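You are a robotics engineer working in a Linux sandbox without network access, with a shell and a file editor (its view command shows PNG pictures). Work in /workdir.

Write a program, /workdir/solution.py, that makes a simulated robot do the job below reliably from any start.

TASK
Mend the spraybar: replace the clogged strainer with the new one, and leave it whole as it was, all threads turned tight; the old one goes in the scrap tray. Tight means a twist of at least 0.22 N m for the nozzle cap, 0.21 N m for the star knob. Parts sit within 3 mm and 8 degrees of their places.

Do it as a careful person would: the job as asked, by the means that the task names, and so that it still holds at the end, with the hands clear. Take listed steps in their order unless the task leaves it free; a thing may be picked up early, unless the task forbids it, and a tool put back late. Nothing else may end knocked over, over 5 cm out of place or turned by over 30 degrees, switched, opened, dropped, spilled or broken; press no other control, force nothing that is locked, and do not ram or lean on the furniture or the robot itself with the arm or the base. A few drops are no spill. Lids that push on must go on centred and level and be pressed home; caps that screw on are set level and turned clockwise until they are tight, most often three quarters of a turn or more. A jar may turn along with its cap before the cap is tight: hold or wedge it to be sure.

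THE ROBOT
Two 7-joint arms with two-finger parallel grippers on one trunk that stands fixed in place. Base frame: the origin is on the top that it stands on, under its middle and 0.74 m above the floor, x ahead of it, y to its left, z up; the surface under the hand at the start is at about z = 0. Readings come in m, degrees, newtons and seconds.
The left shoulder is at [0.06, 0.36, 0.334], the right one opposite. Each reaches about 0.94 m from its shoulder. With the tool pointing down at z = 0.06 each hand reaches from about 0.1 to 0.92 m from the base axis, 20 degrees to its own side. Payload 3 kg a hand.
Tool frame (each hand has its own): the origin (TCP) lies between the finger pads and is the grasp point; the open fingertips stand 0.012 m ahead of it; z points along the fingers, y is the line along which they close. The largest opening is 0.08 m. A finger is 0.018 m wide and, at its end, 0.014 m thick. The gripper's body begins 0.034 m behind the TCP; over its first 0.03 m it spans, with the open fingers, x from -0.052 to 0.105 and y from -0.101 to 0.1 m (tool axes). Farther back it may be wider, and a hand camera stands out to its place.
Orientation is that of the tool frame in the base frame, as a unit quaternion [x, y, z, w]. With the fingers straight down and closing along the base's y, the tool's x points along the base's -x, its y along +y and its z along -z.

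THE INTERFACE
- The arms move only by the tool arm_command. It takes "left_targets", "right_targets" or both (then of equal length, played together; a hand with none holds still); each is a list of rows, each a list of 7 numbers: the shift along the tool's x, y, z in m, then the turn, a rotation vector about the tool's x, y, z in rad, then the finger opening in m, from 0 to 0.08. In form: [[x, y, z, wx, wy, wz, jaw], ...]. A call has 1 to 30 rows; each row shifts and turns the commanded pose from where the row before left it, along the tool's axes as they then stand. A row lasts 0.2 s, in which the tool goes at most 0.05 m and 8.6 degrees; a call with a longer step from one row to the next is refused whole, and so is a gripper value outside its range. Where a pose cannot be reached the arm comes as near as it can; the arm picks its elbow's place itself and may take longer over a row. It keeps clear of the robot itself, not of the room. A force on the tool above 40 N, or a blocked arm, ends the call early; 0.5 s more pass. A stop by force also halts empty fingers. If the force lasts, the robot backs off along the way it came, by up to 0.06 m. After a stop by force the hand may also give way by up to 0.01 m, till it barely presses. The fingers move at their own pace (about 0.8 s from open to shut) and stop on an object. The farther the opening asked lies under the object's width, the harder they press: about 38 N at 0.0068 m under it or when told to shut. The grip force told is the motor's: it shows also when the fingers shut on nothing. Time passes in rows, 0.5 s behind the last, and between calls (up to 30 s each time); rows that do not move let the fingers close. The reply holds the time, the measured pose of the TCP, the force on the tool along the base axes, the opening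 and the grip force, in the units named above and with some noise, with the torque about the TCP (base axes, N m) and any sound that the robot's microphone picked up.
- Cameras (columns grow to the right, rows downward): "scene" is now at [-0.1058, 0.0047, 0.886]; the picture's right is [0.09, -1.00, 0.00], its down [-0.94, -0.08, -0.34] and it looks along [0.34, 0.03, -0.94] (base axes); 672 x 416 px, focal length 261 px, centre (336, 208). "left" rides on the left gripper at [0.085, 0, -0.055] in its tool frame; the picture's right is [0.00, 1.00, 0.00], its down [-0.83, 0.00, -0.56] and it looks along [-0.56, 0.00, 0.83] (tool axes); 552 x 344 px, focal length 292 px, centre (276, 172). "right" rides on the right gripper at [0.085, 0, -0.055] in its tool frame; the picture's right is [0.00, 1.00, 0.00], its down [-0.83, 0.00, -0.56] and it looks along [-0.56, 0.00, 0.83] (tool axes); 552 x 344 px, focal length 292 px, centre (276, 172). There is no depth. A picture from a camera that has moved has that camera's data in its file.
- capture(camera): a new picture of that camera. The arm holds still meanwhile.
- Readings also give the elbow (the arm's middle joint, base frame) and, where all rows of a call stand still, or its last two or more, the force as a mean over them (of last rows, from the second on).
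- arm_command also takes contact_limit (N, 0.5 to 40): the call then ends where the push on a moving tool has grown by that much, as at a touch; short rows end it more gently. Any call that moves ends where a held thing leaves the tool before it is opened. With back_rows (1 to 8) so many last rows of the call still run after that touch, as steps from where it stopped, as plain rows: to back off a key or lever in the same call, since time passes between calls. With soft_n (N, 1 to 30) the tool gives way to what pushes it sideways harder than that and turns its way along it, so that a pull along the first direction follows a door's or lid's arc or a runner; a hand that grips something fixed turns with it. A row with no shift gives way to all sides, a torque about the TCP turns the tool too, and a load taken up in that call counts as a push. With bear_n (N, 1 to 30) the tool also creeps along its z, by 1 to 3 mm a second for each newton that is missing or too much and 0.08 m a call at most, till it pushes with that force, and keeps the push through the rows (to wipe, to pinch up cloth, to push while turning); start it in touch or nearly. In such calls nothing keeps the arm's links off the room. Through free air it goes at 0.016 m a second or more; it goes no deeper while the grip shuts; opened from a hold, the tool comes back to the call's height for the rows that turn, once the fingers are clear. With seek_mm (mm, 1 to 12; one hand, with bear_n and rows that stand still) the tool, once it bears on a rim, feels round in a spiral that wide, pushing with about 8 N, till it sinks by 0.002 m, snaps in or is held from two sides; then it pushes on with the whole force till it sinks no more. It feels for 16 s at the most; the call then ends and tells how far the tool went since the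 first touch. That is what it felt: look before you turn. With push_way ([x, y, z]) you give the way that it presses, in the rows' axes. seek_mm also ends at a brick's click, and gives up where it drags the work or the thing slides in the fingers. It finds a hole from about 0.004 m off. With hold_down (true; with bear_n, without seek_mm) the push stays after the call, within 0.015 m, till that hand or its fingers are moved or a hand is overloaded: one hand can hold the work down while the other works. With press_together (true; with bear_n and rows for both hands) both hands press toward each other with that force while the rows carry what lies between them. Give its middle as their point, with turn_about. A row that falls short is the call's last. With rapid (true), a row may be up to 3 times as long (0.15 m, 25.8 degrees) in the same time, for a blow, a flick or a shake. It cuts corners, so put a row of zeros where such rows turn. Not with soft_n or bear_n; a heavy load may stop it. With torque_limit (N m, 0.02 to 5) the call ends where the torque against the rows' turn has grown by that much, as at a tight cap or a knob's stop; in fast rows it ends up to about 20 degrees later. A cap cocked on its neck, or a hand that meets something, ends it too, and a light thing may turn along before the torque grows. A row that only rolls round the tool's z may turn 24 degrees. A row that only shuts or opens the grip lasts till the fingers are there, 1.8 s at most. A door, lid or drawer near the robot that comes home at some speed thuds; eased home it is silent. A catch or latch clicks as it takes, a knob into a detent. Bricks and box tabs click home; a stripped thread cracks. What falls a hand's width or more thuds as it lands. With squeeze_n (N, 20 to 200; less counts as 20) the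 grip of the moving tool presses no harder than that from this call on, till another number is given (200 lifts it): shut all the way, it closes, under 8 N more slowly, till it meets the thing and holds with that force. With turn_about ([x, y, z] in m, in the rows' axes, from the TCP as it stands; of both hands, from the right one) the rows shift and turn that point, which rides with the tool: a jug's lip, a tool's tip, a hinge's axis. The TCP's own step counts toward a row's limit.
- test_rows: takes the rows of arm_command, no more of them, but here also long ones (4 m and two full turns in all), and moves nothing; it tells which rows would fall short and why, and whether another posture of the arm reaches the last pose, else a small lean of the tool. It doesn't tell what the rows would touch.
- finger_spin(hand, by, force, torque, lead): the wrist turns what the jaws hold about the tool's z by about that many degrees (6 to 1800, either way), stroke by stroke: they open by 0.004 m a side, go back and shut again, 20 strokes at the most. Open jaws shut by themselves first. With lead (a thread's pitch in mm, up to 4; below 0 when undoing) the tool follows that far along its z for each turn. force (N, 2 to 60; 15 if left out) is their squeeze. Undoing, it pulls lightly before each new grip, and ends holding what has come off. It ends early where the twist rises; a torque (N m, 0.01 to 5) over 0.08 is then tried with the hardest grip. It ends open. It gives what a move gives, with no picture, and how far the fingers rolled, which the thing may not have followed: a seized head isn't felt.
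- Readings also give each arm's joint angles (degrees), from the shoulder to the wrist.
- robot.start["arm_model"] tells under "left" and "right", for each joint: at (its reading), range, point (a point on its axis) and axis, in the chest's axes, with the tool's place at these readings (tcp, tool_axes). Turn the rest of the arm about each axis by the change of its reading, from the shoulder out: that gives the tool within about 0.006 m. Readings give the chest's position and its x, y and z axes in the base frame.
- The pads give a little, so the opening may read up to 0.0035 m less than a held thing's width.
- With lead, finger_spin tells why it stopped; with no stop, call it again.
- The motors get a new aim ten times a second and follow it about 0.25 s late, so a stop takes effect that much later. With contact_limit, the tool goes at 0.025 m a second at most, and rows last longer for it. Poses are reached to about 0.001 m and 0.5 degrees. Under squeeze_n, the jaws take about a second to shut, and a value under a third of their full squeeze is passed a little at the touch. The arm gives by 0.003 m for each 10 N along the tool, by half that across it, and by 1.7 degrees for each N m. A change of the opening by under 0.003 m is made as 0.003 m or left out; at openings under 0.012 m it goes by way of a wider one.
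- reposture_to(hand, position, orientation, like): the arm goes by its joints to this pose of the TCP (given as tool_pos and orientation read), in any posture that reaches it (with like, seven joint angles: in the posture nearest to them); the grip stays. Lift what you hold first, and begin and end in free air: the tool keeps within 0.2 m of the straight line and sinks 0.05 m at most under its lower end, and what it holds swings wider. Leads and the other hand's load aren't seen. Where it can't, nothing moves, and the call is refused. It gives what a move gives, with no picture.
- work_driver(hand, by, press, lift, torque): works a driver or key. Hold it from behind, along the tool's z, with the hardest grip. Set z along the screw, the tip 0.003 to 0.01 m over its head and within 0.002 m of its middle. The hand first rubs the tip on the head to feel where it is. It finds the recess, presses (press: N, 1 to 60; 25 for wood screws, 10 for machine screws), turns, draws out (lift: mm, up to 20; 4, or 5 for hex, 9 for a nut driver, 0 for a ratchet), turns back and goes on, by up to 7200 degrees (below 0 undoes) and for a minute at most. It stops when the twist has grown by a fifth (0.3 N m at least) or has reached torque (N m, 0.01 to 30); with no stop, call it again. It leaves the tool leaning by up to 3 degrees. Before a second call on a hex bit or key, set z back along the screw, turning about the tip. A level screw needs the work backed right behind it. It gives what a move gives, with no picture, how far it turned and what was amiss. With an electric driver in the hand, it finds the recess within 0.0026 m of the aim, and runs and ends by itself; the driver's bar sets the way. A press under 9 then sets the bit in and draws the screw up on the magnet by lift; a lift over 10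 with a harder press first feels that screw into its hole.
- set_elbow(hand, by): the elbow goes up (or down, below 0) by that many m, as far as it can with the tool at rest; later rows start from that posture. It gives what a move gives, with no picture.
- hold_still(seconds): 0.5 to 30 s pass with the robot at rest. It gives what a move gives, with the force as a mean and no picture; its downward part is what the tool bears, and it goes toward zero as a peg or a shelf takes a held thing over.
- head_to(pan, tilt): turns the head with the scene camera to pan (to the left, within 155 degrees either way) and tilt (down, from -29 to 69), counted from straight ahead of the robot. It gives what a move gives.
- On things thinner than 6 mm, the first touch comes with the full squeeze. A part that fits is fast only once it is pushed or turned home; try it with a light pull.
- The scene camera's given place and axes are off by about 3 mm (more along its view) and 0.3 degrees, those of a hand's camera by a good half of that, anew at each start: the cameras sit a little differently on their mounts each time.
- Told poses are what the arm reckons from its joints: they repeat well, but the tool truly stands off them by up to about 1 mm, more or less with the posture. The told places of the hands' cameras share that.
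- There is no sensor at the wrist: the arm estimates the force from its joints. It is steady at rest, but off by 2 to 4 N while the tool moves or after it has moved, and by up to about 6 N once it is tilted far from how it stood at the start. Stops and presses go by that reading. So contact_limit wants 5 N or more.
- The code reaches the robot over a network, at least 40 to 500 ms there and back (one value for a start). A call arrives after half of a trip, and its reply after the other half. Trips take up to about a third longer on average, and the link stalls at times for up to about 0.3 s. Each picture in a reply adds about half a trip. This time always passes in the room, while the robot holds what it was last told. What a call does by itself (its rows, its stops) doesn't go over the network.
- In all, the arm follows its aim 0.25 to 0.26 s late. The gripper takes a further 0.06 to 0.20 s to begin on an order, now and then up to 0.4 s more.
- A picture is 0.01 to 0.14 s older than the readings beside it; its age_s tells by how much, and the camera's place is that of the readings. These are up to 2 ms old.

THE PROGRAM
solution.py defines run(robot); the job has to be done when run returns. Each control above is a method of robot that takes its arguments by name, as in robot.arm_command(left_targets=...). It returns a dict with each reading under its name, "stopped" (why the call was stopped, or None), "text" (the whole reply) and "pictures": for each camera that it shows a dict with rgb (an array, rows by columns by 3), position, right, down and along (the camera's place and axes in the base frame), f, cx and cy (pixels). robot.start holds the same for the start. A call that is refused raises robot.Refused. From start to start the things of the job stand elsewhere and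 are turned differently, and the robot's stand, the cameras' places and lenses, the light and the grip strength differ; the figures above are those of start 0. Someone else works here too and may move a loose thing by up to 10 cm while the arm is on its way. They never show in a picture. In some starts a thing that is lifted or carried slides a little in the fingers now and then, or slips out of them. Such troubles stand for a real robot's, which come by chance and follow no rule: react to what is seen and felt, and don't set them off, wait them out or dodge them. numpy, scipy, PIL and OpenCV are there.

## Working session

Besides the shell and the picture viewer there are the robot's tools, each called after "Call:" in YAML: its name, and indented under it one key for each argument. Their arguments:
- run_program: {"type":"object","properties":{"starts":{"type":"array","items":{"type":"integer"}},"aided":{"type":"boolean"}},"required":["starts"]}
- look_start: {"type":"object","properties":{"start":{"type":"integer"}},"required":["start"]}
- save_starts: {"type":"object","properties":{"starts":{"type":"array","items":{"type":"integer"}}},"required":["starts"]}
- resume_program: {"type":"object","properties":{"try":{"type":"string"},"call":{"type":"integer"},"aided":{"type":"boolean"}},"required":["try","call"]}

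Start 0 reads:
t: 0.0
left_tool_pos: [0.5906, 0.0996, 0.3059]
left_orientation: [0.0, 1.0, 0.0, 0.0]
left_wrist_force: [-0.2, 0.1, -0.1]
left_wrist_torque: [-0.02, -0.02, 0.01]
left_opening: 0.0799
left_finger_force: 0.0
left_joint angles: [19.8, 8.8, 6.6, 111.3, -1.2, 60.0, 27.0]
left_elbow: [0.1779, 0.307, 0.6339]
right_tool_pos: [0.5732, -0.3596, 0.306]
right_orientation: [-0.001, 1.0, 0.0, 0.0]
right_wrist_force: [0.0, 0.0, 0.0]
right_wrist_torque: [0.0, 0.01, -0.01]
right_opening: 0.0799
right_finger_force: 0.1
right_joint angles: [2.0, -4.2, -2.0, 127.6, -0.2, 56.6, 0.1]
right_elbow: [0.119, -0.361, 0.655]
chest position: [-0.0002, -0.0001, 0.3341]
chest axes: [[1.0, 0.0, 0.0], [0.0, 1.0, 0.0], [0.0, 0.0, 1.0]]
head pan, tilt: [5.0, 69.9]
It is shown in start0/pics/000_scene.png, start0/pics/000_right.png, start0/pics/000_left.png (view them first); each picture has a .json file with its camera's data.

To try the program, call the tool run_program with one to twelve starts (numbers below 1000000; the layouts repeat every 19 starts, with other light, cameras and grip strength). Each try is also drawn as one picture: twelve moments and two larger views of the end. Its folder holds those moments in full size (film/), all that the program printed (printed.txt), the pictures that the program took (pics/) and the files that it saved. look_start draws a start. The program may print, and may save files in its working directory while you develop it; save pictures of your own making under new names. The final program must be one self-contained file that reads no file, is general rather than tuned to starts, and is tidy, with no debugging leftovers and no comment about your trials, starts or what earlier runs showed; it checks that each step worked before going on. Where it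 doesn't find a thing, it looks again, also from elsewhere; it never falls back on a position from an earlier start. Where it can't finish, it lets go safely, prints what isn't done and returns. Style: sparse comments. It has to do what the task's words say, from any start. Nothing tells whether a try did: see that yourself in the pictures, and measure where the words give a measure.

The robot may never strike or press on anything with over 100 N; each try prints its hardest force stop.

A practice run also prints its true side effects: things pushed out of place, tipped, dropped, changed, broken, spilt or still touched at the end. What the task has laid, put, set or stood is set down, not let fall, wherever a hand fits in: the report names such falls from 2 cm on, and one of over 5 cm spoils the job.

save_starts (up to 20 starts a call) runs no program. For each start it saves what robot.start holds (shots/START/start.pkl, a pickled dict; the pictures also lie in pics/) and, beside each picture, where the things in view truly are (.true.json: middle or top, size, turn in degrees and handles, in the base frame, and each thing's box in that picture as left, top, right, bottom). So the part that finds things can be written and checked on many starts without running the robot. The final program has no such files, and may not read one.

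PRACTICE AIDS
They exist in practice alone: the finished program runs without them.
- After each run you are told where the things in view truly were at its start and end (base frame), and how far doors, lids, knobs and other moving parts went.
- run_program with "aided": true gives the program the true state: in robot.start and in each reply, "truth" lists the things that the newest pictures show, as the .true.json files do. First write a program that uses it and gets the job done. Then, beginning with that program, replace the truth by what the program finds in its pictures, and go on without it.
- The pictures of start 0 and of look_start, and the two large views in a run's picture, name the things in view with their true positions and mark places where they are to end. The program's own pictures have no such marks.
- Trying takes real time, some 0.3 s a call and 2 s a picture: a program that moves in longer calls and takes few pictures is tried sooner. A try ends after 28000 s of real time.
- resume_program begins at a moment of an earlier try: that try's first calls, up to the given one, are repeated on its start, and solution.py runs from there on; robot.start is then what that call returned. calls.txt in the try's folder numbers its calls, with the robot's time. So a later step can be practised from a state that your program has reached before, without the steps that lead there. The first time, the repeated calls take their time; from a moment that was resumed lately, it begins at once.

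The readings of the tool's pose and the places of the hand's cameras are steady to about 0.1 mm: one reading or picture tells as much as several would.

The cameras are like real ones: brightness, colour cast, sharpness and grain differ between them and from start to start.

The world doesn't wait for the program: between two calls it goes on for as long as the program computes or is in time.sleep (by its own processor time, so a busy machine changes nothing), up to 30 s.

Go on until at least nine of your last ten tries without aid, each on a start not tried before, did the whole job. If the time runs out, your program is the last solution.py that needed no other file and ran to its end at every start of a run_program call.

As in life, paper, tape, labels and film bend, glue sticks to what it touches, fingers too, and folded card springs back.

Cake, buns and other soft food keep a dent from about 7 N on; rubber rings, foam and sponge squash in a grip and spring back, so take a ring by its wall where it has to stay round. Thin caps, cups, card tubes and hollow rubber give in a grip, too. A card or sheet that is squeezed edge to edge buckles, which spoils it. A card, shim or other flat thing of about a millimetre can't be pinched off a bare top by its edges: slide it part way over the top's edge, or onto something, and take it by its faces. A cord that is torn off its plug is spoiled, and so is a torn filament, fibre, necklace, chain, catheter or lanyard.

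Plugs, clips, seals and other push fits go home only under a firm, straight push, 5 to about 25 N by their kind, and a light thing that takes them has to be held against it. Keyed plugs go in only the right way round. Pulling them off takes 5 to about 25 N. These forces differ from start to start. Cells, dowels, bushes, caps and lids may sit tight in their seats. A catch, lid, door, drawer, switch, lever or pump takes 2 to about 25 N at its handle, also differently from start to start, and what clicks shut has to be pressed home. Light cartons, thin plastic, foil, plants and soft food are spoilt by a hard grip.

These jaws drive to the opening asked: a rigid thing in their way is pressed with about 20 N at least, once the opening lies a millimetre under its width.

```bash
cd /workdir; ls -laR . | head -50; cat start0/pics/*.json | head -150; nproc; free -g; python3 -c "import cv2, scipy, numpy; print(cv2.__version__, scipy.__version__, numpy.__version__)"
```

```text
.:
total 16
drwxr-xr-x  4 agent agent 4096 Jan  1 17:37 .
drwxr-xr-x 22 root  root  4096 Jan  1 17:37 ..
drwxr-xr-x  2 agent agent 4096 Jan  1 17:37 pics
drwxr-xr-x  3 agent agent 4096 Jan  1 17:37 start0

./pics:
total 8
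drwxr-xr-x 2 agent agent 4096 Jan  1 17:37 .
drwxr-xr-x 4 agent agent 4096 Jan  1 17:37 ..

./start0:
total 12
drwxr-xr-x 3 agent agent 4096 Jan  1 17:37 .
drwxr-xr-x 4 agent agent 4096 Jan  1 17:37 ..
drwxr-xr-x 2 agent agent 4096 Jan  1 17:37 pics

./start0/pics:
total 872
drwxr-xr-x 2 agent agent   4096 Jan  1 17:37 .
drwxr-xr-x 3 agent agent   4096 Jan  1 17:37 ..
-rw-r--r-- 1 agent agent    196 Jan  1  1970 000_left.json
-rw-r--r-- 1 agent agent 246760 Jan  1  1970 000_left.png
-rw-r--r-- 1 agent agent    197 Jan  1  1970 000_right.json
-rw-r--r-- 1 agent agent 252108 Jan  1  1970 000_right.png
-rw-r--r-- 1 agent agent    197 Jan  1  1970 000_scene.json
-rw-r--r-- 1 agent agent 365639 Jan  1  1970 000_scene.png
{"position": [0.5055, 0.1004, 0.3613], "right": [-0.0018, 1.0, -0.0003], "down": [0.8275, 0.0017, 0.5614], "along": [0.5614, 0.0008, -0.8275], "f": 292.2, "cx": 276.0, "cy": 172.0, "age_s": 0.046}{"position": [0.4875, -0.3598, 0.3611], "right": [-0.0028, 1.0, -0.0011], "down": [0.8272, 0.0029, 0.5618], "along": [0.5618, 0.0007, -0.8272], "f": 292.2, "cx": 276.0, "cy": 172.0, "age_s": 0.043}{"position": [-0.1058, 0.0047, 0.886], "right": [0.087, -0.9962, 0.0], "down": [-0.9357, -0.0817, -0.3432], "along": [0.3419, 0.0299, -0.9393], "f": 260.6, "cx": 336.0, "cy": 208.0, "age_s": 0.016}2
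               total        used        free      shared  buff/cache   available
Mem:               3           0           3           0           0           3
Swap:              0           0           0
4.12.0 1.16.1 2.3.5
```

View /workdir/start0/pics/000_scene.png

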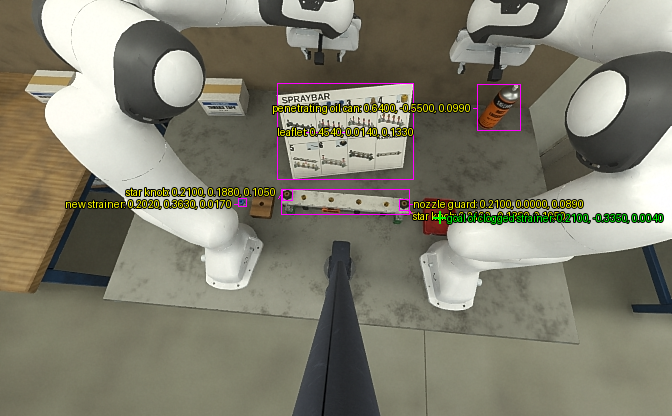

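View /workdir/start0/pics/000_right.png

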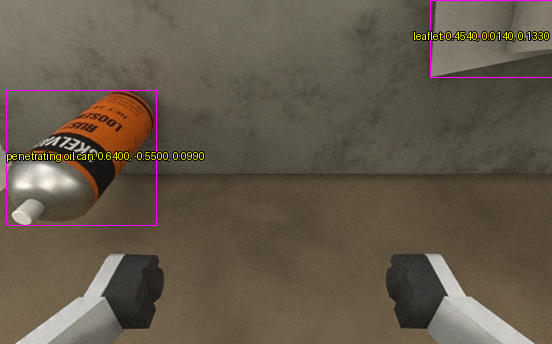

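View /workdir/start0/pics/000_left.png

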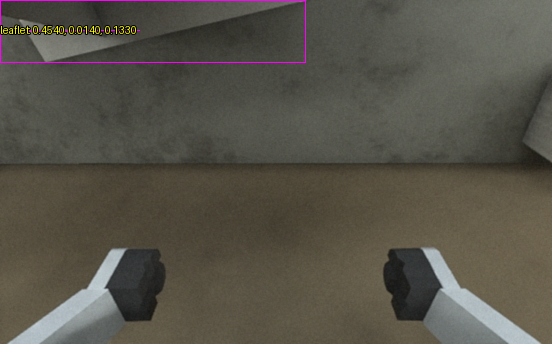

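Call:
save_starts:
  starts: [0,1,2,3,4,5,6,7,8,9,10,11,12,13,14,15,16,17,18]

```text
shots/0: start.pkl, pics/000_scene.true.json, pics/000_right.true.json, pics/000_left.true.json
shots/1: start.pkl, pics/000_scene.true.json, pics/000_right.true.json, pics/000_left.true.json
shots/2: start.pkl, pics/000_scene.true.json, pics/000_right.true.json, pics/000_left.true.json
shots/3: start.pkl, pics/000_scene.true.json, pics/000_right.true.json, pics/000_left.true.json
shots/4: start.pkl, pics/000_scene.true.json, pics/000_right.true.json, pics/000_left.true.json
shots/5: start.pkl, pics/000_scene.true.json, pics/000_right.true.json, pics/000_left.true.json
shots/6: start.pkl, pics/000_scene.true.json, pics/000_right.true.json, pics/000_left.true.json
shots/7: start.pkl, pics/000_scene.true.json, pics/000_right.true.json, pics/000_left.true.json
shots/8: start.pkl, pics/000_scene.true.json, pics/000_right.true.json, pics/000_left.true.json
shots/9: start.pkl, pics/000_scene.true.json, pics/000_right.true.json, pics/000_left.true.json
shots/10: start.pkl, pics/000_scene.true.json, pics/000_right.true.json, pics/000_left.true.json
shots/11: start.pkl, pics/000_scene.true.json, pics/000_right.true.json, pics/000_left.true.json
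shots/12: start.pkl, pics/000_scene.true.json, pics/000_right.true.json, pics/000_left.true.json
shots/13: start.pkl, pics/000_scene.true.json, pics/000_right.true.json, pics/000_left.true.json
shots/14: start.pkl, pics/000_scene.true.json, pics/000_right.true.json, pics/000_left.true.json
shots/15: start.pkl, pics/000_scene.true.json, pics/000_right.true.json, pics/000_left.true.json
shots/16: start.pkl, pics/000_scene.true.json, pics/000_right.true.json, pics/000_left.true.json
shots/17: start.pkl, pics/000_scene.true.json, pics/000_right.true.json, pics/000_left.true.json
shots/18: start.pkl, pics/000_scene.true.json, pics/000_right.true.json, pics/000_left.true.json
```

Call:
look_start:
  start: 1

```text
t: 0.0
left_tool_pos: [0.4572, 0.3228, 0.3047]
left_orientation: [0.001, 1.0, 0.0, 0.0]
left_wrist_force: [0.0, 0.0, 0.1]
left_wrist_torque: [0.0, 0.01, 0.01]
left_opening: 0.0801
left_finger_force: 0.0
left_joint angles: [3.8, -24.3, 1.5, 147.9, 0.7, 56.3, 4.7]
left_elbow: [0.0049, 0.3611, 0.6562]
right_tool_pos: [0.5508, -0.1001, 0.3031]
right_orientation: [0.0, 1.0, 0.0, 0.0]
right_wrist_force: [0.1, 0.1, 0.2]
right_wrist_torque: [-0.01, 0.01, 0.0]
right_opening: 0.0801
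right_finger_force: 0.1
right_joint angles: [23.0, 2.9, 5.0, 119.3, -0.3, 57.7, 28.1]
right_elbow: [0.1479, -0.3148, 0.6449]
chest position: [0.0001, -0.0, 0.334]
chest axes: [[1.0, -0.0004, 0.0], [0.0004, 1.0, 0.0], [0.0, 0.0, 1.0]]
pictures: runs/002_start1/pics/000_scene.png, runs/002_start1/pics/000_right.png, runs/002_start1/pics/000_left.png
```

```bash
cd /workdir; cat shots/0/pics/000_scene.true.json; echo; python3 -c "
import pickle
d=pickle.load(open('shots/0/start.pkl','rb'))
for k,v in d.items():
    if k=='pictures':
        for c,p in v.items(): print(c,{a:(b if a!='rgb' else b.shape) for a,b in p.items()})
    else: print(k,':',v)
"
```

```text
{"time_s": 0.0, "things": [{"name": "new strainer", "centre": [0.202, 0.363, 0.017], "size": [0.021, 0.021, 0.034], "yaw": 37.0, "tilt": 0, "foot_top_z": [0.0, 0.034], "box": [238, 198, 246, 206]}, {"name": "nozzle guard", "centre": [0.21, 0.0, 0.089], "size": [0.412, 0.05, 0.013], "yaw": -90.0, "tilt": 0, "foot_top_z": [0.083, 0.096], "box": [281, 189, 409, 214]}, {"name": "star knob", "centre": [0.21, 0.188, 0.105], "size": [0.032, 0.032, 0.018], "yaw": -90.0, "tilt": 0, "foot_top_z": [0.096, 0.114], "box": [282, 189, 292, 200]}, {"name": "star knob", "centre": [0.21, -0.188, 0.105], "size": [0.032, 0.032, 0.018], "yaw": -90.0, "tilt": 0, "foot_top_z": [0.096, 0.114], "box": [399, 199, 409, 210]}, {"name": "scrap tray", "top": [0.21, -0.335, 0.004], "size": [0.1, 0.12], "yaw": -90.0}, {"name": "leaflet", "centre": [0.454, 0.014, 0.133], "size": [0.42, 0.193, 0.265], "yaw": -78.0, "tilt": 0, "foot_top_z": [0.0, 0.265], "box": [277, 83, 413, 179]}, {"name": "penetrating oil can", "centre": [0.64, -0.55, 0.099], "size": [0.066, 0.064, 0.198], "yaw": -96.0, "tilt": 0, "foot_top_z": [0.0, 0.198], "box": [477, 84, 520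, 130]}]}
stopped : None
text : t: 0.0
left_tool_pos: [0.5906, 0.0996, 0.3059]
left_orientation: [0.0, 1.0, 0.0, 0.0]
left_wrist_force: [-0.2, 0.1, -0.1]
left_wrist_torque: [-0.02, -0.02, 0.01]
left_opening: 0.0799
left_finger_force: 0.0
left_joint angles: [19.8, 8.8, 6.6, 111.3, -1.2, 60.0, 27.0]
left_elbow: [0.1779, 0.307, 0.6339]
right_tool_pos: [0.5732, -0.3596, 0.306]
right_orientation: [-0.001, 1.0, 0.0, 0.0]
right_wrist_force: [0.0, 0.0, 0.0]
right_wrist_torque: [0.0, 0.01, -0.01]
right_opening: 0.0799
right_finger_force: 0.1
right_joint angles: [2.0, -4.2, -2.0, 127.6, -0.2, 56.6, 0.1]
right_elbow: [0.119, -0.361, 0.655]
chest position: [-0.0002, -0.0001, 0.3341]
chest axes: [[1.0, 0.0, 0.0], [0.0, 1.0, 0.0], [0.0, 0.0, 1.0]]
head pan, tilt: [5.0, 69.9]
t : 0.0
left_tool_pos : [0.5906, 0.0996, 0.3059]
left_orientation : [0.0, 1.0, 0.0, 0.0]
left_wrist_force : [-0.2, 0.1, -0.1]
left_wrist_torque : [-0.02, -0.02, 0.01]
left_opening : 0.0799
left_finger_force : 0.0
left_joint angles : [19.8, 8.8, 6.6, 111.3, -1.2, 60.0, 27.0]
left_elbow : [0.1779, 0.307, 0.6339]
right_tool_pos : [0.5732, -0.3596, 0.306]
right_orientation : [-0.001, 1.0, 0.0, 0.0]
right_wrist_force : [0.0, 0.0, 0.0]
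right_wrist_torque : [0.0, 0.01, -0.01]
right_opening : 0.0799
right_finger_force : 0.1
right_joint angles : [2.0, -4.2, -2.0, 127.6, -0.2, 56.6, 0.1]
right_elbow : [0.119, -0.361, 0.655]
chest position : [-0.0002, -0.0001, 0.3341]
chest axes : [[1.0, 0.0, 0.0], [0.0, 1.0, 0.0], [0.0, 0.0, 1.0]]
head pan, tilt : [5.0, 69.9]
scene {'position': array([-0.1058,  0.0047,  0.886 ]), 'right': array([ 0.087 , -0.9962,  0.    ]), 'down': array([-0.9357, -0.0817, -0.3432]), 'along': array([ 0.3419,  0.0299, -0.9393]), 'f': 260.6, 'cx': 336.0, 'cy': 208.0, 'age_s': 0.016, 'rgb': (416, 672, 3)}
right {'position': array([ 0.4875, -0.3598,  0.3611]), 'right': array([-0.0028,  1.    , -0.0011]), 'down': array([0.8272, 0.0029, 0.5618]), 'along': array([ 5.618e-01,  7.000e-04, -8.272e-01]), 'f': 292.2, 'cx': 276.0, 'cy': 172.0, 'age_s': 0.043, 'rgb': (344, 552, 3)}
left {'position': array([0.5055, 0.1004, 0.3613]), 'right': array([-1.8e-03,  1.0e+00, -3.0e-04]), 'down': array([0.8275, 0.0017, 0.5614]), 'along': array([ 5.614e-01,  8.000e-04, -8.275e-01]), 'f': 292.2, 'cx': 276.0, 'cy': 172.0, 'age_s': 0.046, 'rgb': (344, 552, 3)}
arm_model : {'left': {'at': [19.8, 8.77, 6.63, 111.33, -1.17, 59.98, 26.97], 'range': [[-164.0, 164.0], [-99.0, 99.0], [-164.0, 164.0], [6.0, 174.0], [-164.0, 164.0], [-33.0, 179.0], [-209.0, 119.0]], 'point': [[0.06, 0.36, 0.0], [0.06, 0.36, 0.0], [0.1053, 0.3437, 0.3123], [0.1783, 0.3073, 0.2998], [0.5122, 0.1395, 0.179], [0.5122, 0.1395, 0.179], [0.5906, 0.0996, 0.072]], 'axis': [[0.0, 0.0, -1.0], [0.3388, 0.9409, 0.0], [-0.1434, 0.0517, -0.9883], [0.4439, 0.8959, -0.0176], [-0.7717, 0.3922, 0.5006], [0.4531, 0.8915, 0.0001], [0.0004, -0.0003, 1.0]], 'slides': [False, False, False, False, False, False, False], 'tcp': [0.5906, 0.0996, -0.028], 'tool_axes': [[-1.0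, -0.0005, 0.0004], [-0.0005, 1.0, 0.0003], [-0.0004, 0.0003, -1.0]]}, 'right': {'at': [2.04, -4.22, -1.97, 127.59, -0.21, 56.6, 0.12], 'range': [[-164.0, 164.0], [-99.0, 99.0], [-164.0, 164.0], [6.0, 174.0], [-164.0, 164.0], [-33.0, 179.0], [-209.0, 119.0]], 'point': [[0.06, -0.36, 0.0], [0.06, -0.36, 0.0], [0.0368, -0.3608, 0.3152], [0.1191, -0.3607, 0.3212], [0.4851, -0.3599, 0.1789], [0.4851, -0.3599, 0.1789], [0.5732, -0.3596, 0.0719]], 'axis': [[0.0, 0.0, 1.0], [-0.0356, 0.9994, 0.0], [-0.0735, -0.0026, 0.9973], [-0.0014, 1.0, 0.0025], [0.8351, 0.0025, -0.5501], [-0.0034, 1.0, -0.0005], [0.0004, -0.0005, -1.0]], 'slides': [False, False, False, False, False, False, False], 'tcp': [0.5732, -0.3597, -0.0281], 'tool_axes': [[-1.0, -0.0013, -0.0004], [-0.0013, 1.0, -0.0005], [0.0004, -0.0005, -1.0]]}}
```

View /workdir/runs/002_start1/pics/000_scene.png

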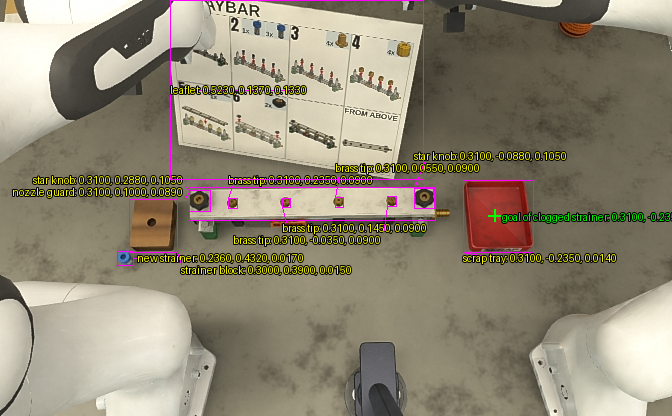

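```bash
cd /workdir; python3 -c "
import pickle,json,numpy as np
from PIL import Image
for s in range(19):
    d=pickle.load(open(f'shots/{s}/start.pkl','rb'))
    p=d['pictures']['scene']
    print('==',s,p['rgb'].shape,p['position'],p['along'],p['f'],'L',d['left_tool_pos'],'R',d['right_tool_pos'],d.get('head pan, tilt'), d['chest position'], d['arm_model']['left']['point'][0], d['pictures']['left']['f'],d['pictures']['left']['rgb'].shape)
    seen=set()
    for c in ['scene','left','right']:
        t=json.load(open(f'shots/{s}/pics/000_{c}.true.json'))
        for th in t['things']:
            k=(th['name'],str(th.get('centre',th.get('top'))))
            if k in seen: continue
            seen.add(k)
            if th['name'] in('brass tip',) : continue
            print('   ',th['name'],th.get('centre',th.get('top')),th['size'],th['yaw'])
"
python3 -c "
from PIL import Image
ims=[Image.open(f'/workdir/shots/{s}/pics/000_scene.png') for s in range(19)]
for k in range(3):
    M=Image.new('RGB',(672*2,416*3))
    for i,im in enumerate(ims[1+k*6:7+k*6]): M.paste(im.resize((672,416)),((i%2)*672,(i//2)*416))
    M.save(f'/workdir/pics/m{k}.png')
"
```

```text
== 0 (416, 672, 3) [-0.1058  0.0047  0.886 ] [ 0.3419  0.0299 -0.9393] 260.6 L [0.5906, 0.0996, 0.3059] R [0.5732, -0.3596, 0.306] [5.0, 69.9] [-0.0002, -0.0001, 0.3341] [0.06, 0.36, 0.0] 292.2 (344, 552, 3)
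    new strainer [0.202, 0.363, 0.017] [0.021, 0.021, 0.034] 37.0
    nozzle guard [0.21, 0.0, 0.089] [0.412, 0.05, 0.013] -90.0
    star knob [0.21, 0.188, 0.105] [0.032, 0.032, 0.018] -90.0
    star knob [0.21, -0.188, 0.105] [0.032, 0.032, 0.018] -90.0
    scrap tray [0.21, -0.335, 0.004] [0.1, 0.12] -90.0
    leaflet [0.454, 0.014, 0.133] [0.42, 0.193, 0.265] -78.0
    penetrating oil can [0.64, -0.55, 0.099] [0.066, 0.064, 0.198] -96.0
== 1 (416, 672, 3) [-0.0442  0.065   0.9999] [ 0.3526 -0.0073 -0.9358] 571.5 L [0.4572, 0.3228, 0.3047] R [0.5508, -0.1001, 0.3031] None [0.0001, -0.0, 0.334] [0.06, 0.36, 0.0] 292.2 (344, 552, 3)
    new strainer [0.236, 0.432, 0.017] [0.021, 0.021, 0.034] -127.0
    nozzle guard [0.31, 0.1, 0.089] [0.412, 0.05, 0.013] -90.0
    star knob [0.31, 0.288, 0.105] [0.032, 0.032, 0.018] -90.0
    star knob [0.31, -0.088, 0.105] [0.032, 0.032, 0.018] -90.0
    scrap tray [0.31, -0.235, 0.004] [0.1, 0.12] -90.0
    leaflet [0.523, 0.137, 0.133] [0.42, 0.193, 0.265] -101.0
    strainer block [0.3, 0.39, 0.015] [0.07, 0.09, 0.03] -90.0
    scrap tray [0.31, -0.235, 0.014] [0.11, 0.13, 0.028] -90.0
== 2 (416, 672, 3) [-0.099   0.0066  0.8916] [ 0.4284  0.0462 -0.9024] 263.7 L [0.4938, 0.4212, 0.3517] R [0.5655, -0.1176, 0.3072] [6.2, 64.5] [0.0002, -0.0001, 0.334] [0.06, 0.36, 0.0] 292.2 (344, 552, 3)
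    new strainer [0.268, 0.469, 0.017] [0.021, 0.021, 0.034] -134.0
    nozzle guard [0.31, 0.1, 0.089] [0.412, 0.05, 0.013] -90.0
    star knob [0.31, 0.288, 0.105] [0.032, 0.032, 0.018] -90.0
    star knob [0.31, -0.088, 0.105] [0.032, 0.032, 0.018] -90.0
    scrap tray [0.31, -0.235, 0.004] [0.1, 0.12] -90.0
    leaflet [0.529, -0.025, 0.133] [0.42, 0.193, 0.265] -96.0
    strainer block [0.3, 0.39, 0.015] [0.07, 0.09, 0.03] -90.0
    scrap tray [0.31, -0.235, 0.014] [0.11, 0.13, 0.028] -90.0
    penetrating oil can [0.74, -0.45, 0.099] [0.066, 0.064, 0.198] -96.0
    thread tape box [0.74, 0.62, 0.045] [0.16, 0.11, 0.09] -86.0
== 3 (416, 672, 3) [-0.052  -0.0589  1.0597] [ 0.3428  0.0071 -0.9394] 469.3 L [0.5334, 0.3066, 0.3044] R [0.573, -0.3605, 0.3043] None [0.0001, -0.0001, 0.3339] [0.06, 0.36, 0.0] 292.2 (344, 552, 3)
    new strainer [0.108, 0.195, 0.017] [0.021, 0.021, 0.034] 68.0
    nozzle guard [0.21, 0.05, 0.089] [0.412, 0.05, 0.013] -90.0
    star knob [0.21, 0.238, 0.105] [0.032, 0.032, 0.018] -90.0
    star knob [0.21, -0.138, 0.105] [0.032, 0.032, 0.018] -90.0
    scrap tray [0.21, -0.285, 0.004] [0.1, 0.12] -90.0
    penetrating oil can [0.64, -0.5, 0.099] [0.066, 0.064, 0.198] -96.0
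    thread tape box [0.64, 0.57, 0.045] [0.16, 0.11, 0.09] -86.0
    leaflet [0.503, -0.023, 0.133] [0.42, 0.193, 0.265] -90.0
    strainer block [0.2, 0.34, 0.015] [0.07, 0.09, 0.03] -90.0
== 4 (416, 672, 3) [ 0.1743 -0.799   0.4966] [ 0.1696  0.8922 -0.4186] 489.4 L [0.4852, 0.2788, 0.2987] R [0.5379, -0.138, 0.3527] None [0.0001, -0.0, 0.334] [0.06, 0.36, 0.0] 292.2 (344, 552, 3)
    new strainer [0.21, 0.078, 0.017] [0.021, 0.021, 0.034] 91.0
    nozzle guard [0.31, 0.1, 0.089] [0.412, 0.05, 0.013] -90.0
    star knob [0.31, 0.288, 0.105] [0.032, 0.032, 0.018] -90.0
    star knob [0.31, -0.088, 0.105] [0.032, 0.032, 0.018] -90.0
    scrap tray [0.31, -0.235, 0.004] [0.1, 0.12] -90.0
    leaflet [0.635, 0.126, 0.133] [0.42, 0.193, 0.265] -71.0
    strainer block [0.3, 0.39, 0.015] [0.07, 0.09, 0.03] -90.0
    scrap tray [0.31, -0.235, 0.014] [0.11, 0.13, 0.028] -90.0
== 5 (416, 672, 3) [0.1231 0.8483 0.4528] [ 0.2998 -0.8782 -0.3726] 501.3 L [0.5088, 0.284, 0.3901] R [0.5731, -0.3598, 0.2408] None [-0.0, 0.0, 0.3341] [0.06, 0.36, 0.0] 292.2 (344, 552, 3)
    new strainer [0.183, 0.314, 0.017] [0.021, 0.021, 0.034] 159.0
    nozzle guard [0.21, 0.05, 0.089] [0.412, 0.05, 0.013] -90.0
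    star knob [0.21, 0.238, 0.105] [0.032, 0.032, 0.018] -90.0
    star knob [0.21, -0.138, 0.105] [0.032, 0.032, 0.018] -90.0
    penetrating oil can [0.64, -0.5, 0.099] [0.066, 0.064, 0.198] -96.0
    leaflet [0.454, 0.132, 0.133] [0.42, 0.193, 0.265] -99.0
    scrap tray [0.21, -0.285, 0.014] [0.11, 0.13, 0.028] -90.0
== 6 (416, 672, 3) [ 0.0827 -0.6175  0.6794] [ 0.3528  0.6679 -0.6554] 452.4 L [0.4539, 0.3701, 0.3423] R [0.5546, -0.1234, 0.3805] None [0.0001, 0.0001, 0.3339] [0.06, 0.36, 0.0] 292.2 (344, 552, 3)
    new strainer [0.245, 0.282, 0.017] [0.021, 0.021, 0.034] -50.0
    nozzle guard [0.31, 0.1, 0.089] [0.412, 0.05, 0.013] -90.0
    star knob [0.31, 0.288, 0.105] [0.032, 0.032, 0.018] -90.0
    star knob [0.31, -0.088, 0.105] [0.032, 0.032, 0.018] -90.0
    scrap tray [0.31, -0.235, 0.004] [0.1, 0.12] -90.0
    strainer block [0.3, 0.39, 0.015] [0.07, 0.09, 0.03] -90.0
    leaflet [0.502, 0.078, 0.133] [0.42, 0.193, 0.265] -85.0
== 7 (416, 672, 3) [-0.4005 -0.5073  0.4234] [ 0.6677  0.71   -0.2237] 571.5 L [0.493, 0.3525, 0.3931] R [0.4845, -0.0258, 0.3699] None [0.0, 0.0001, 0.3341] [0.06, 0.36, 0.0] 292.2 (344, 552, 3)
    new strainer [0.333, 0.275, 0.017] [0.021, 0.021, 0.034] -50.0
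    nozzle guard [0.26, 0.1, 0.089] [0.412, 0.05, 0.013] -90.0
    nozzle cap [0.26, 0.235, 0.075] [0.034, 0.034, 0.029] -90.0
    nozzle cap [0.26, 0.145, 0.075] [0.034, 0.034, 0.029] -90.0
    nozzle cap [0.26, 0.055, 0.075] [0.034, 0.034, 0.029] -90.0
    nozzle cap [0.26, -0.035, 0.075] [0.034, 0.034, 0.029] -90.0
    star knob [0.26, 0.288, 0.105] [0.032, 0.032, 0.018] -90.0
    star knob [0.26, -0.088, 0.105] [0.032, 0.032, 0.018] -90.0
    leaflet [0.583, 0.174, 0.133] [0.42, 0.193, 0.265] -102.0
== 8 (416, 672, 3) [ 0.2891 -0.736   0.4794] [ 0.0555  0.9093 -0.4124] 473.8 L [0.4758, 0.4747, 0.3716] R [0.5797, -0.0449, 0.309] None [0.0, -0.0001, 0.334] [0.06, 0.36, 0.0] 292.2 (344, 552, 3)
    new strainer [0.371, 0.382, 0.017] [0.021, 0.021, 0.034] 5.0
    nozzle guard [0.31, 0.15, 0.089] [0.412, 0.05, 0.013] -90.0
    star knob [0.31, 0.338, 0.105] [0.032, 0.032, 0.018] -90.0
    star knob [0.31, -0.038, 0.105] [0.032, 0.032, 0.018] -90.0
    scrap tray [0.31, -0.185, 0.004] [0.1, 0.12] -90.0
    leaflet [0.591, 0.129, 0.133] [0.42, 0.193, 0.265] -77.0
    strainer block [0.3, 0.44, 0.015] [0.07, 0.09, 0.03] -90.0
    scrap tray [0.31, -0.185, 0.014] [0.11, 0.13, 0.028] -90.0
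    penetrating oil can [0.74, -0.4, 0.099] [0.066, 0.064, 0.198] -96.0
== 9 (416, 672, 3) [-0.3081 -0.5172  0.3542] [ 0.6264  0.7632 -0.1585] 571.5 L [0.4123, 0.3835, 0.3759] R [0.6449, -0.1332, 0.3445] None [-0.0, 0.0, 0.334] [0.06, 0.36, 0.0] 292.2 (344, 552, 3)
    nozzle guard [0.26, 0.1, 0.089] [0.412, 0.05, 0.013] -90.0
    nozzle cap [0.26, 0.235, 0.075] [0.034, 0.034, 0.029] -90.0
    nozzle cap [0.26, 0.145, 0.075] [0.034, 0.034, 0.029] -90.0
    nozzle cap [0.26, 0.055, 0.075] [0.034, 0.034, 0.029] -90.0
    nozzle cap [0.26, -0.035, 0.075] [0.034, 0.034, 0.029] -90.0
    star knob [0.26, 0.288, 0.105] [0.032, 0.032, 0.018] -90.0
    star knob [0.26, -0.088, 0.105] [0.032, 0.032, 0.018] -90.0
    leaflet [0.566, 0.099, 0.133] [0.42, 0.193, 0.265] -107.0
    strainer block [0.25, 0.39, 0.015] [0.07, 0.09, 0.03] -90.0
    penetrating oil can [0.69, -0.45, 0.099] [0.066, 0.064, 0.198] -96.0
== 10 (416, 672, 3) [0.1515 1.1945 0.6966] [ 0.2027 -0.8776 -0.4345] 571.5 L [0.5033, 0.4454, 0.2889] R [0.5768, -0.0502, 0.2927] None [0.0002, 0.0001, 0.3341] [0.06, 0.36, 0.0] 292.2 (344, 552, 3)
    new strainer [0.223, 0.265, 0.017] [0.021, 0.021, 0.034] 150.0
    nozzle guard [0.26, 0.1, 0.089] [0.412, 0.05, 0.013] -90.0
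    star knob [0.26, 0.288, 0.105] [0.032, 0.032, 0.018] -90.0
    star knob [0.26, -0.088, 0.105] [0.032, 0.032, 0.018] -90.0
    leaflet [0.573, 0.162, 0.133] [0.42, 0.193, 0.265] -107.0
    thread tape box [0.69, 0.62, 0.045] [0.16, 0.11, 0.09] -86.0
    strainer block [0.25, 0.39, 0.015] [0.07, 0.09, 0.03] -90.0
== 11 (416, 672, 3) [0.0951 0.8706 0.5875] [ 0.3299 -0.7955 -0.5082] 507.9 L [0.4863, 0.4021, 0.2873] R [0.6947, -0.3601, 0.2878] None [-0.0001, -0.0001, 0.3341] [0.06, 0.36, 0.0] 292.2 (344, 552, 3)
    new strainer [0.233, 0.361, 0.009] [0.021, 0.021, 0.034] 89.0
    nozzle guard [0.26, 0.1, 0.089] [0.412, 0.05, 0.013] -90.0
    star knob [0.26, 0.288, 0.105] [0.032, 0.032, 0.018] -90.0
    star knob [0.26, -0.088, 0.105] [0.032, 0.032, 0.018] -90.0
    penetrating oil can [0.69, -0.45, 0.099] [0.066, 0.064, 0.198] -96.0
    leaflet [0.439, 0.115, 0.133] [0.42, 0.193, 0.265] -100.0
    thread tape box [0.69, 0.62, 0.045] [0.16, 0.11, 0.09] -86.0
    strainer block [0.174, 0.324, 0.015] [0.07, 0.09, 0.03] -104.0
== 12 (416, 672, 3) [-0.4634  0.3941  0.4278] [ 0.7759 -0.5724 -0.265 ] 571.5 L [0.5103, 0.2148, 0.3663] R [0.5733, -0.3599, 0.241] None [0.0001, 0.0, 0.334] [0.06, 0.36, 0.0] 292.2 (344, 552, 3)
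    new strainer [0.27, 0.108, 0.017] [0.021, 0.021, 0.034] 20.0
    nozzle guard [0.21, 0.05, 0.089] [0.412, 0.05, 0.013] -90.0
    nozzle cap [0.21, 0.185, 0.075] [0.034, 0.034, 0.029] -90.0
    nozzle cap [0.21, 0.095, 0.075] [0.034, 0.034, 0.029] -90.0
    nozzle cap [0.21, 0.005, 0.075] [0.034, 0.034, 0.029] -90.0
    nozzle cap [0.21, -0.085, 0.075] [0.034, 0.034, 0.029] -90.0
    star knob [0.21, 0.238, 0.105] [0.032, 0.032, 0.018] -90.0
    star knob [0.21, -0.138, 0.105] [0.032, 0.032, 0.018] -90.0
    scrap tray [0.21, -0.285, 0.004] [0.1, 0.12] -90.0
    penetrating oil can [0.64, -0.5, 0.099] [0.066, 0.064, 0.198] -96.0
    leaflet [0.487, -0.018, 0.133] [0.42, 0.193, 0.265] -75.0
    scrap tray [0.21, -0.285, 0.014] [0.11, 0.13, 0.028] -90.0
== 13 (416, 672, 3) [ 0.1995 -0.7141  0.53  ] [ 0.1443  0.8711 -0.4695] 467.8 L [0.4489, 0.4997, 0.3181] R [0.5581, -0.0455, 0.3618] None [0.0, 0.0001, 0.3339] [0.06, 0.36, 0.0] 292.2 (344, 552, 3)
    nozzle guard [0.31, 0.15, 0.089] [0.412, 0.05, 0.013] -90.0
    star knob [0.31, 0.338, 0.105] [0.032, 0.032, 0.018] -90.0
    star knob [0.31, -0.038, 0.105] [0.032, 0.032, 0.018] -90.0
    scrap tray [0.31, -0.185, 0.004] [0.1, 0.12] -90.0
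    strainer block [0.3, 0.44, 0.015] [0.07, 0.09, 0.03] -90.0
    leaflet [0.612, 0.174, 0.133] [0.42, 0.193, 0.265] -74.0
    thread tape box [0.74, 0.67, 0.045] [0.16, 0.11, 0.09] -86.0
== 14 (416, 672, 3) [-0.0407 -0.024   1.0277] [ 0.3173 -0.0583 -0.9465] 425.4 L [0.5022, 0.1139, 0.3794] R [0.5734, -0.3597, 0.2408] None [0.0, 0.0001, 0.3339] [0.06, 0.36, 0.0] 292.2 (344, 552, 3)
    new strainer [0.108, 0.258, 0.017] [0.021, 0.021, 0.034] -23.0
    nozzle guard [0.21, 0.0, 0.089] [0.412, 0.05, 0.013] -90.0
    star knob [0.21, 0.188, 0.105] [0.032, 0.032, 0.018] -90.0
    star knob [0.21, -0.188, 0.105] [0.032, 0.032, 0.018] -90.0
    scrap tray [0.21, -0.335, 0.004] [0.1, 0.12] -90.0
    penetrating oil can [0.64, -0.55, 0.099] [0.066, 0.064, 0.198] -96.0
    leaflet [0.525, 0.039, 0.133] [0.42, 0.193, 0.265] -102.0
    scrap tray [0.21, -0.335, 0.014] [0.11, 0.13, 0.028] -90.0
== 15 (416, 672, 3) [ 0.1752 -0.7051  0.562 ] [ 0.3202  0.7997 -0.5079] 464.0 L [0.4761, 0.4083, 0.3152] R [0.6678, -0.0579, 0.3026] None [-0.0, 0.0001, 0.3341] [0.06, 0.36, 0.0] 292.2 (344, 552, 3)
    new strainer [0.403, 0.206, 0.017] [0.021, 0.021, 0.034] 113.0
    nozzle guard [0.31, 0.15, 0.089] [0.412, 0.05, 0.013] -90.0
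    star knob [0.31, 0.338, 0.105] [0.032, 0.032, 0.018] -90.0
    star knob [0.31, -0.038, 0.105] [0.032, 0.032, 0.018] -90.0
    scrap tray [0.31, -0.185, 0.004] [0.1, 0.12] -90.0
    leaflet [0.662, 0.131, 0.133] [0.42, 0.193, 0.265] -81.0
    strainer block [0.3, 0.44, 0.015] [0.07, 0.09, 0.03] -90.0
    penetrating oil can [0.74, -0.4, 0.099] [0.066, 0.064, 0.198] -96.0
== 16 (416, 672, 3) [ 0.2225 -0.933   0.4044] [ 0.165   0.9343 -0.3159] 501.6 L [0.502, 0.1925, 0.3894] R [0.5077, -0.2345, 0.3803] None [-0.0001, -0.0, 0.3339] [0.06, 0.36, 0.0] 292.2 (344, 552, 3)
    new strainer [0.198, 0.191, 0.017] [0.021, 0.021, 0.034] 49.0
    nozzle guard [0.26, 0.0, 0.089] [0.412, 0.05, 0.013] -90.0
    star knob [0.26, 0.188, 0.105] [0.032, 0.032, 0.018] -90.0
    star knob [0.26, -0.188, 0.105] [0.032, 0.032, 0.018] -90.0
    scrap tray [0.26, -0.335, 0.004] [0.1, 0.12] -90.0
    leaflet [0.501, -0.066, 0.133] [0.42, 0.193, 0.265] -75.0
== 17 (416, 672, 3) [ 0.2051 -0.8264  0.5478] [ 0.1399  0.8662 -0.4796] 477.8 L [0.5724, 0.2777, 0.3553] R [0.5415, -0.2256, 0.3004] None [0.0001, 0.0002, 0.334] [0.06, 0.36, 0.0] 292.2 (344, 552, 3)
    new strainer [0.362, 0.009, 0.017] [0.021, 0.021, 0.034] -93.0
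    nozzle guard [0.31, 0.05, 0.089] [0.412, 0.05, 0.013] -90.0
    star knob [0.31, 0.238, 0.105] [0.032, 0.032, 0.018] -90.0
    star knob [0.31, -0.138, 0.105] [0.032, 0.032, 0.018] -90.0
    scrap tray [0.31, -0.285, 0.004] [0.1, 0.12] -90.0
    leaflet [0.544, -0.046, 0.133] [0.42, 0.193, 0.265] -80.0
    scrap tray [0.31, -0.285, 0.014] [0.11, 0.13, 0.028] -90.0
    penetrating oil can [0.74, -0.5, 0.099] [0.066, 0.064, 0.198] -96.0
    strainer block [0.3, 0.34, 0.015] [0.07, 0.09, 0.03] -90.0
== 18 (416, 672, 3) [-0.1583 -0.4803  1.1806] [ 0.2857  0.5475 -0.7865] 522.2 L [0.413, 0.5302, 0.3935] R [0.5568, 0.0886, 0.3315] None [-0.0, -0.0001, 0.3338] [0.06, 0.36, 0.0] 292.2 (344, 552, 3)
    nozzle guard [0.26, 0.2, 0.089] [0.412, 0.05, 0.013] -90.0
    star knob [0.26, 0.388, 0.105] [0.032, 0.032, 0.018] -90.0
    star knob [0.26, 0.012, 0.105] [0.032, 0.032, 0.018] -90.0
    leaflet [0.457, 0.281, 0.133] [0.42, 0.193, 0.265] -78.0
    strainer block [0.25, 0.49, 0.015] [0.07, 0.09, 0.03] -90.0
```

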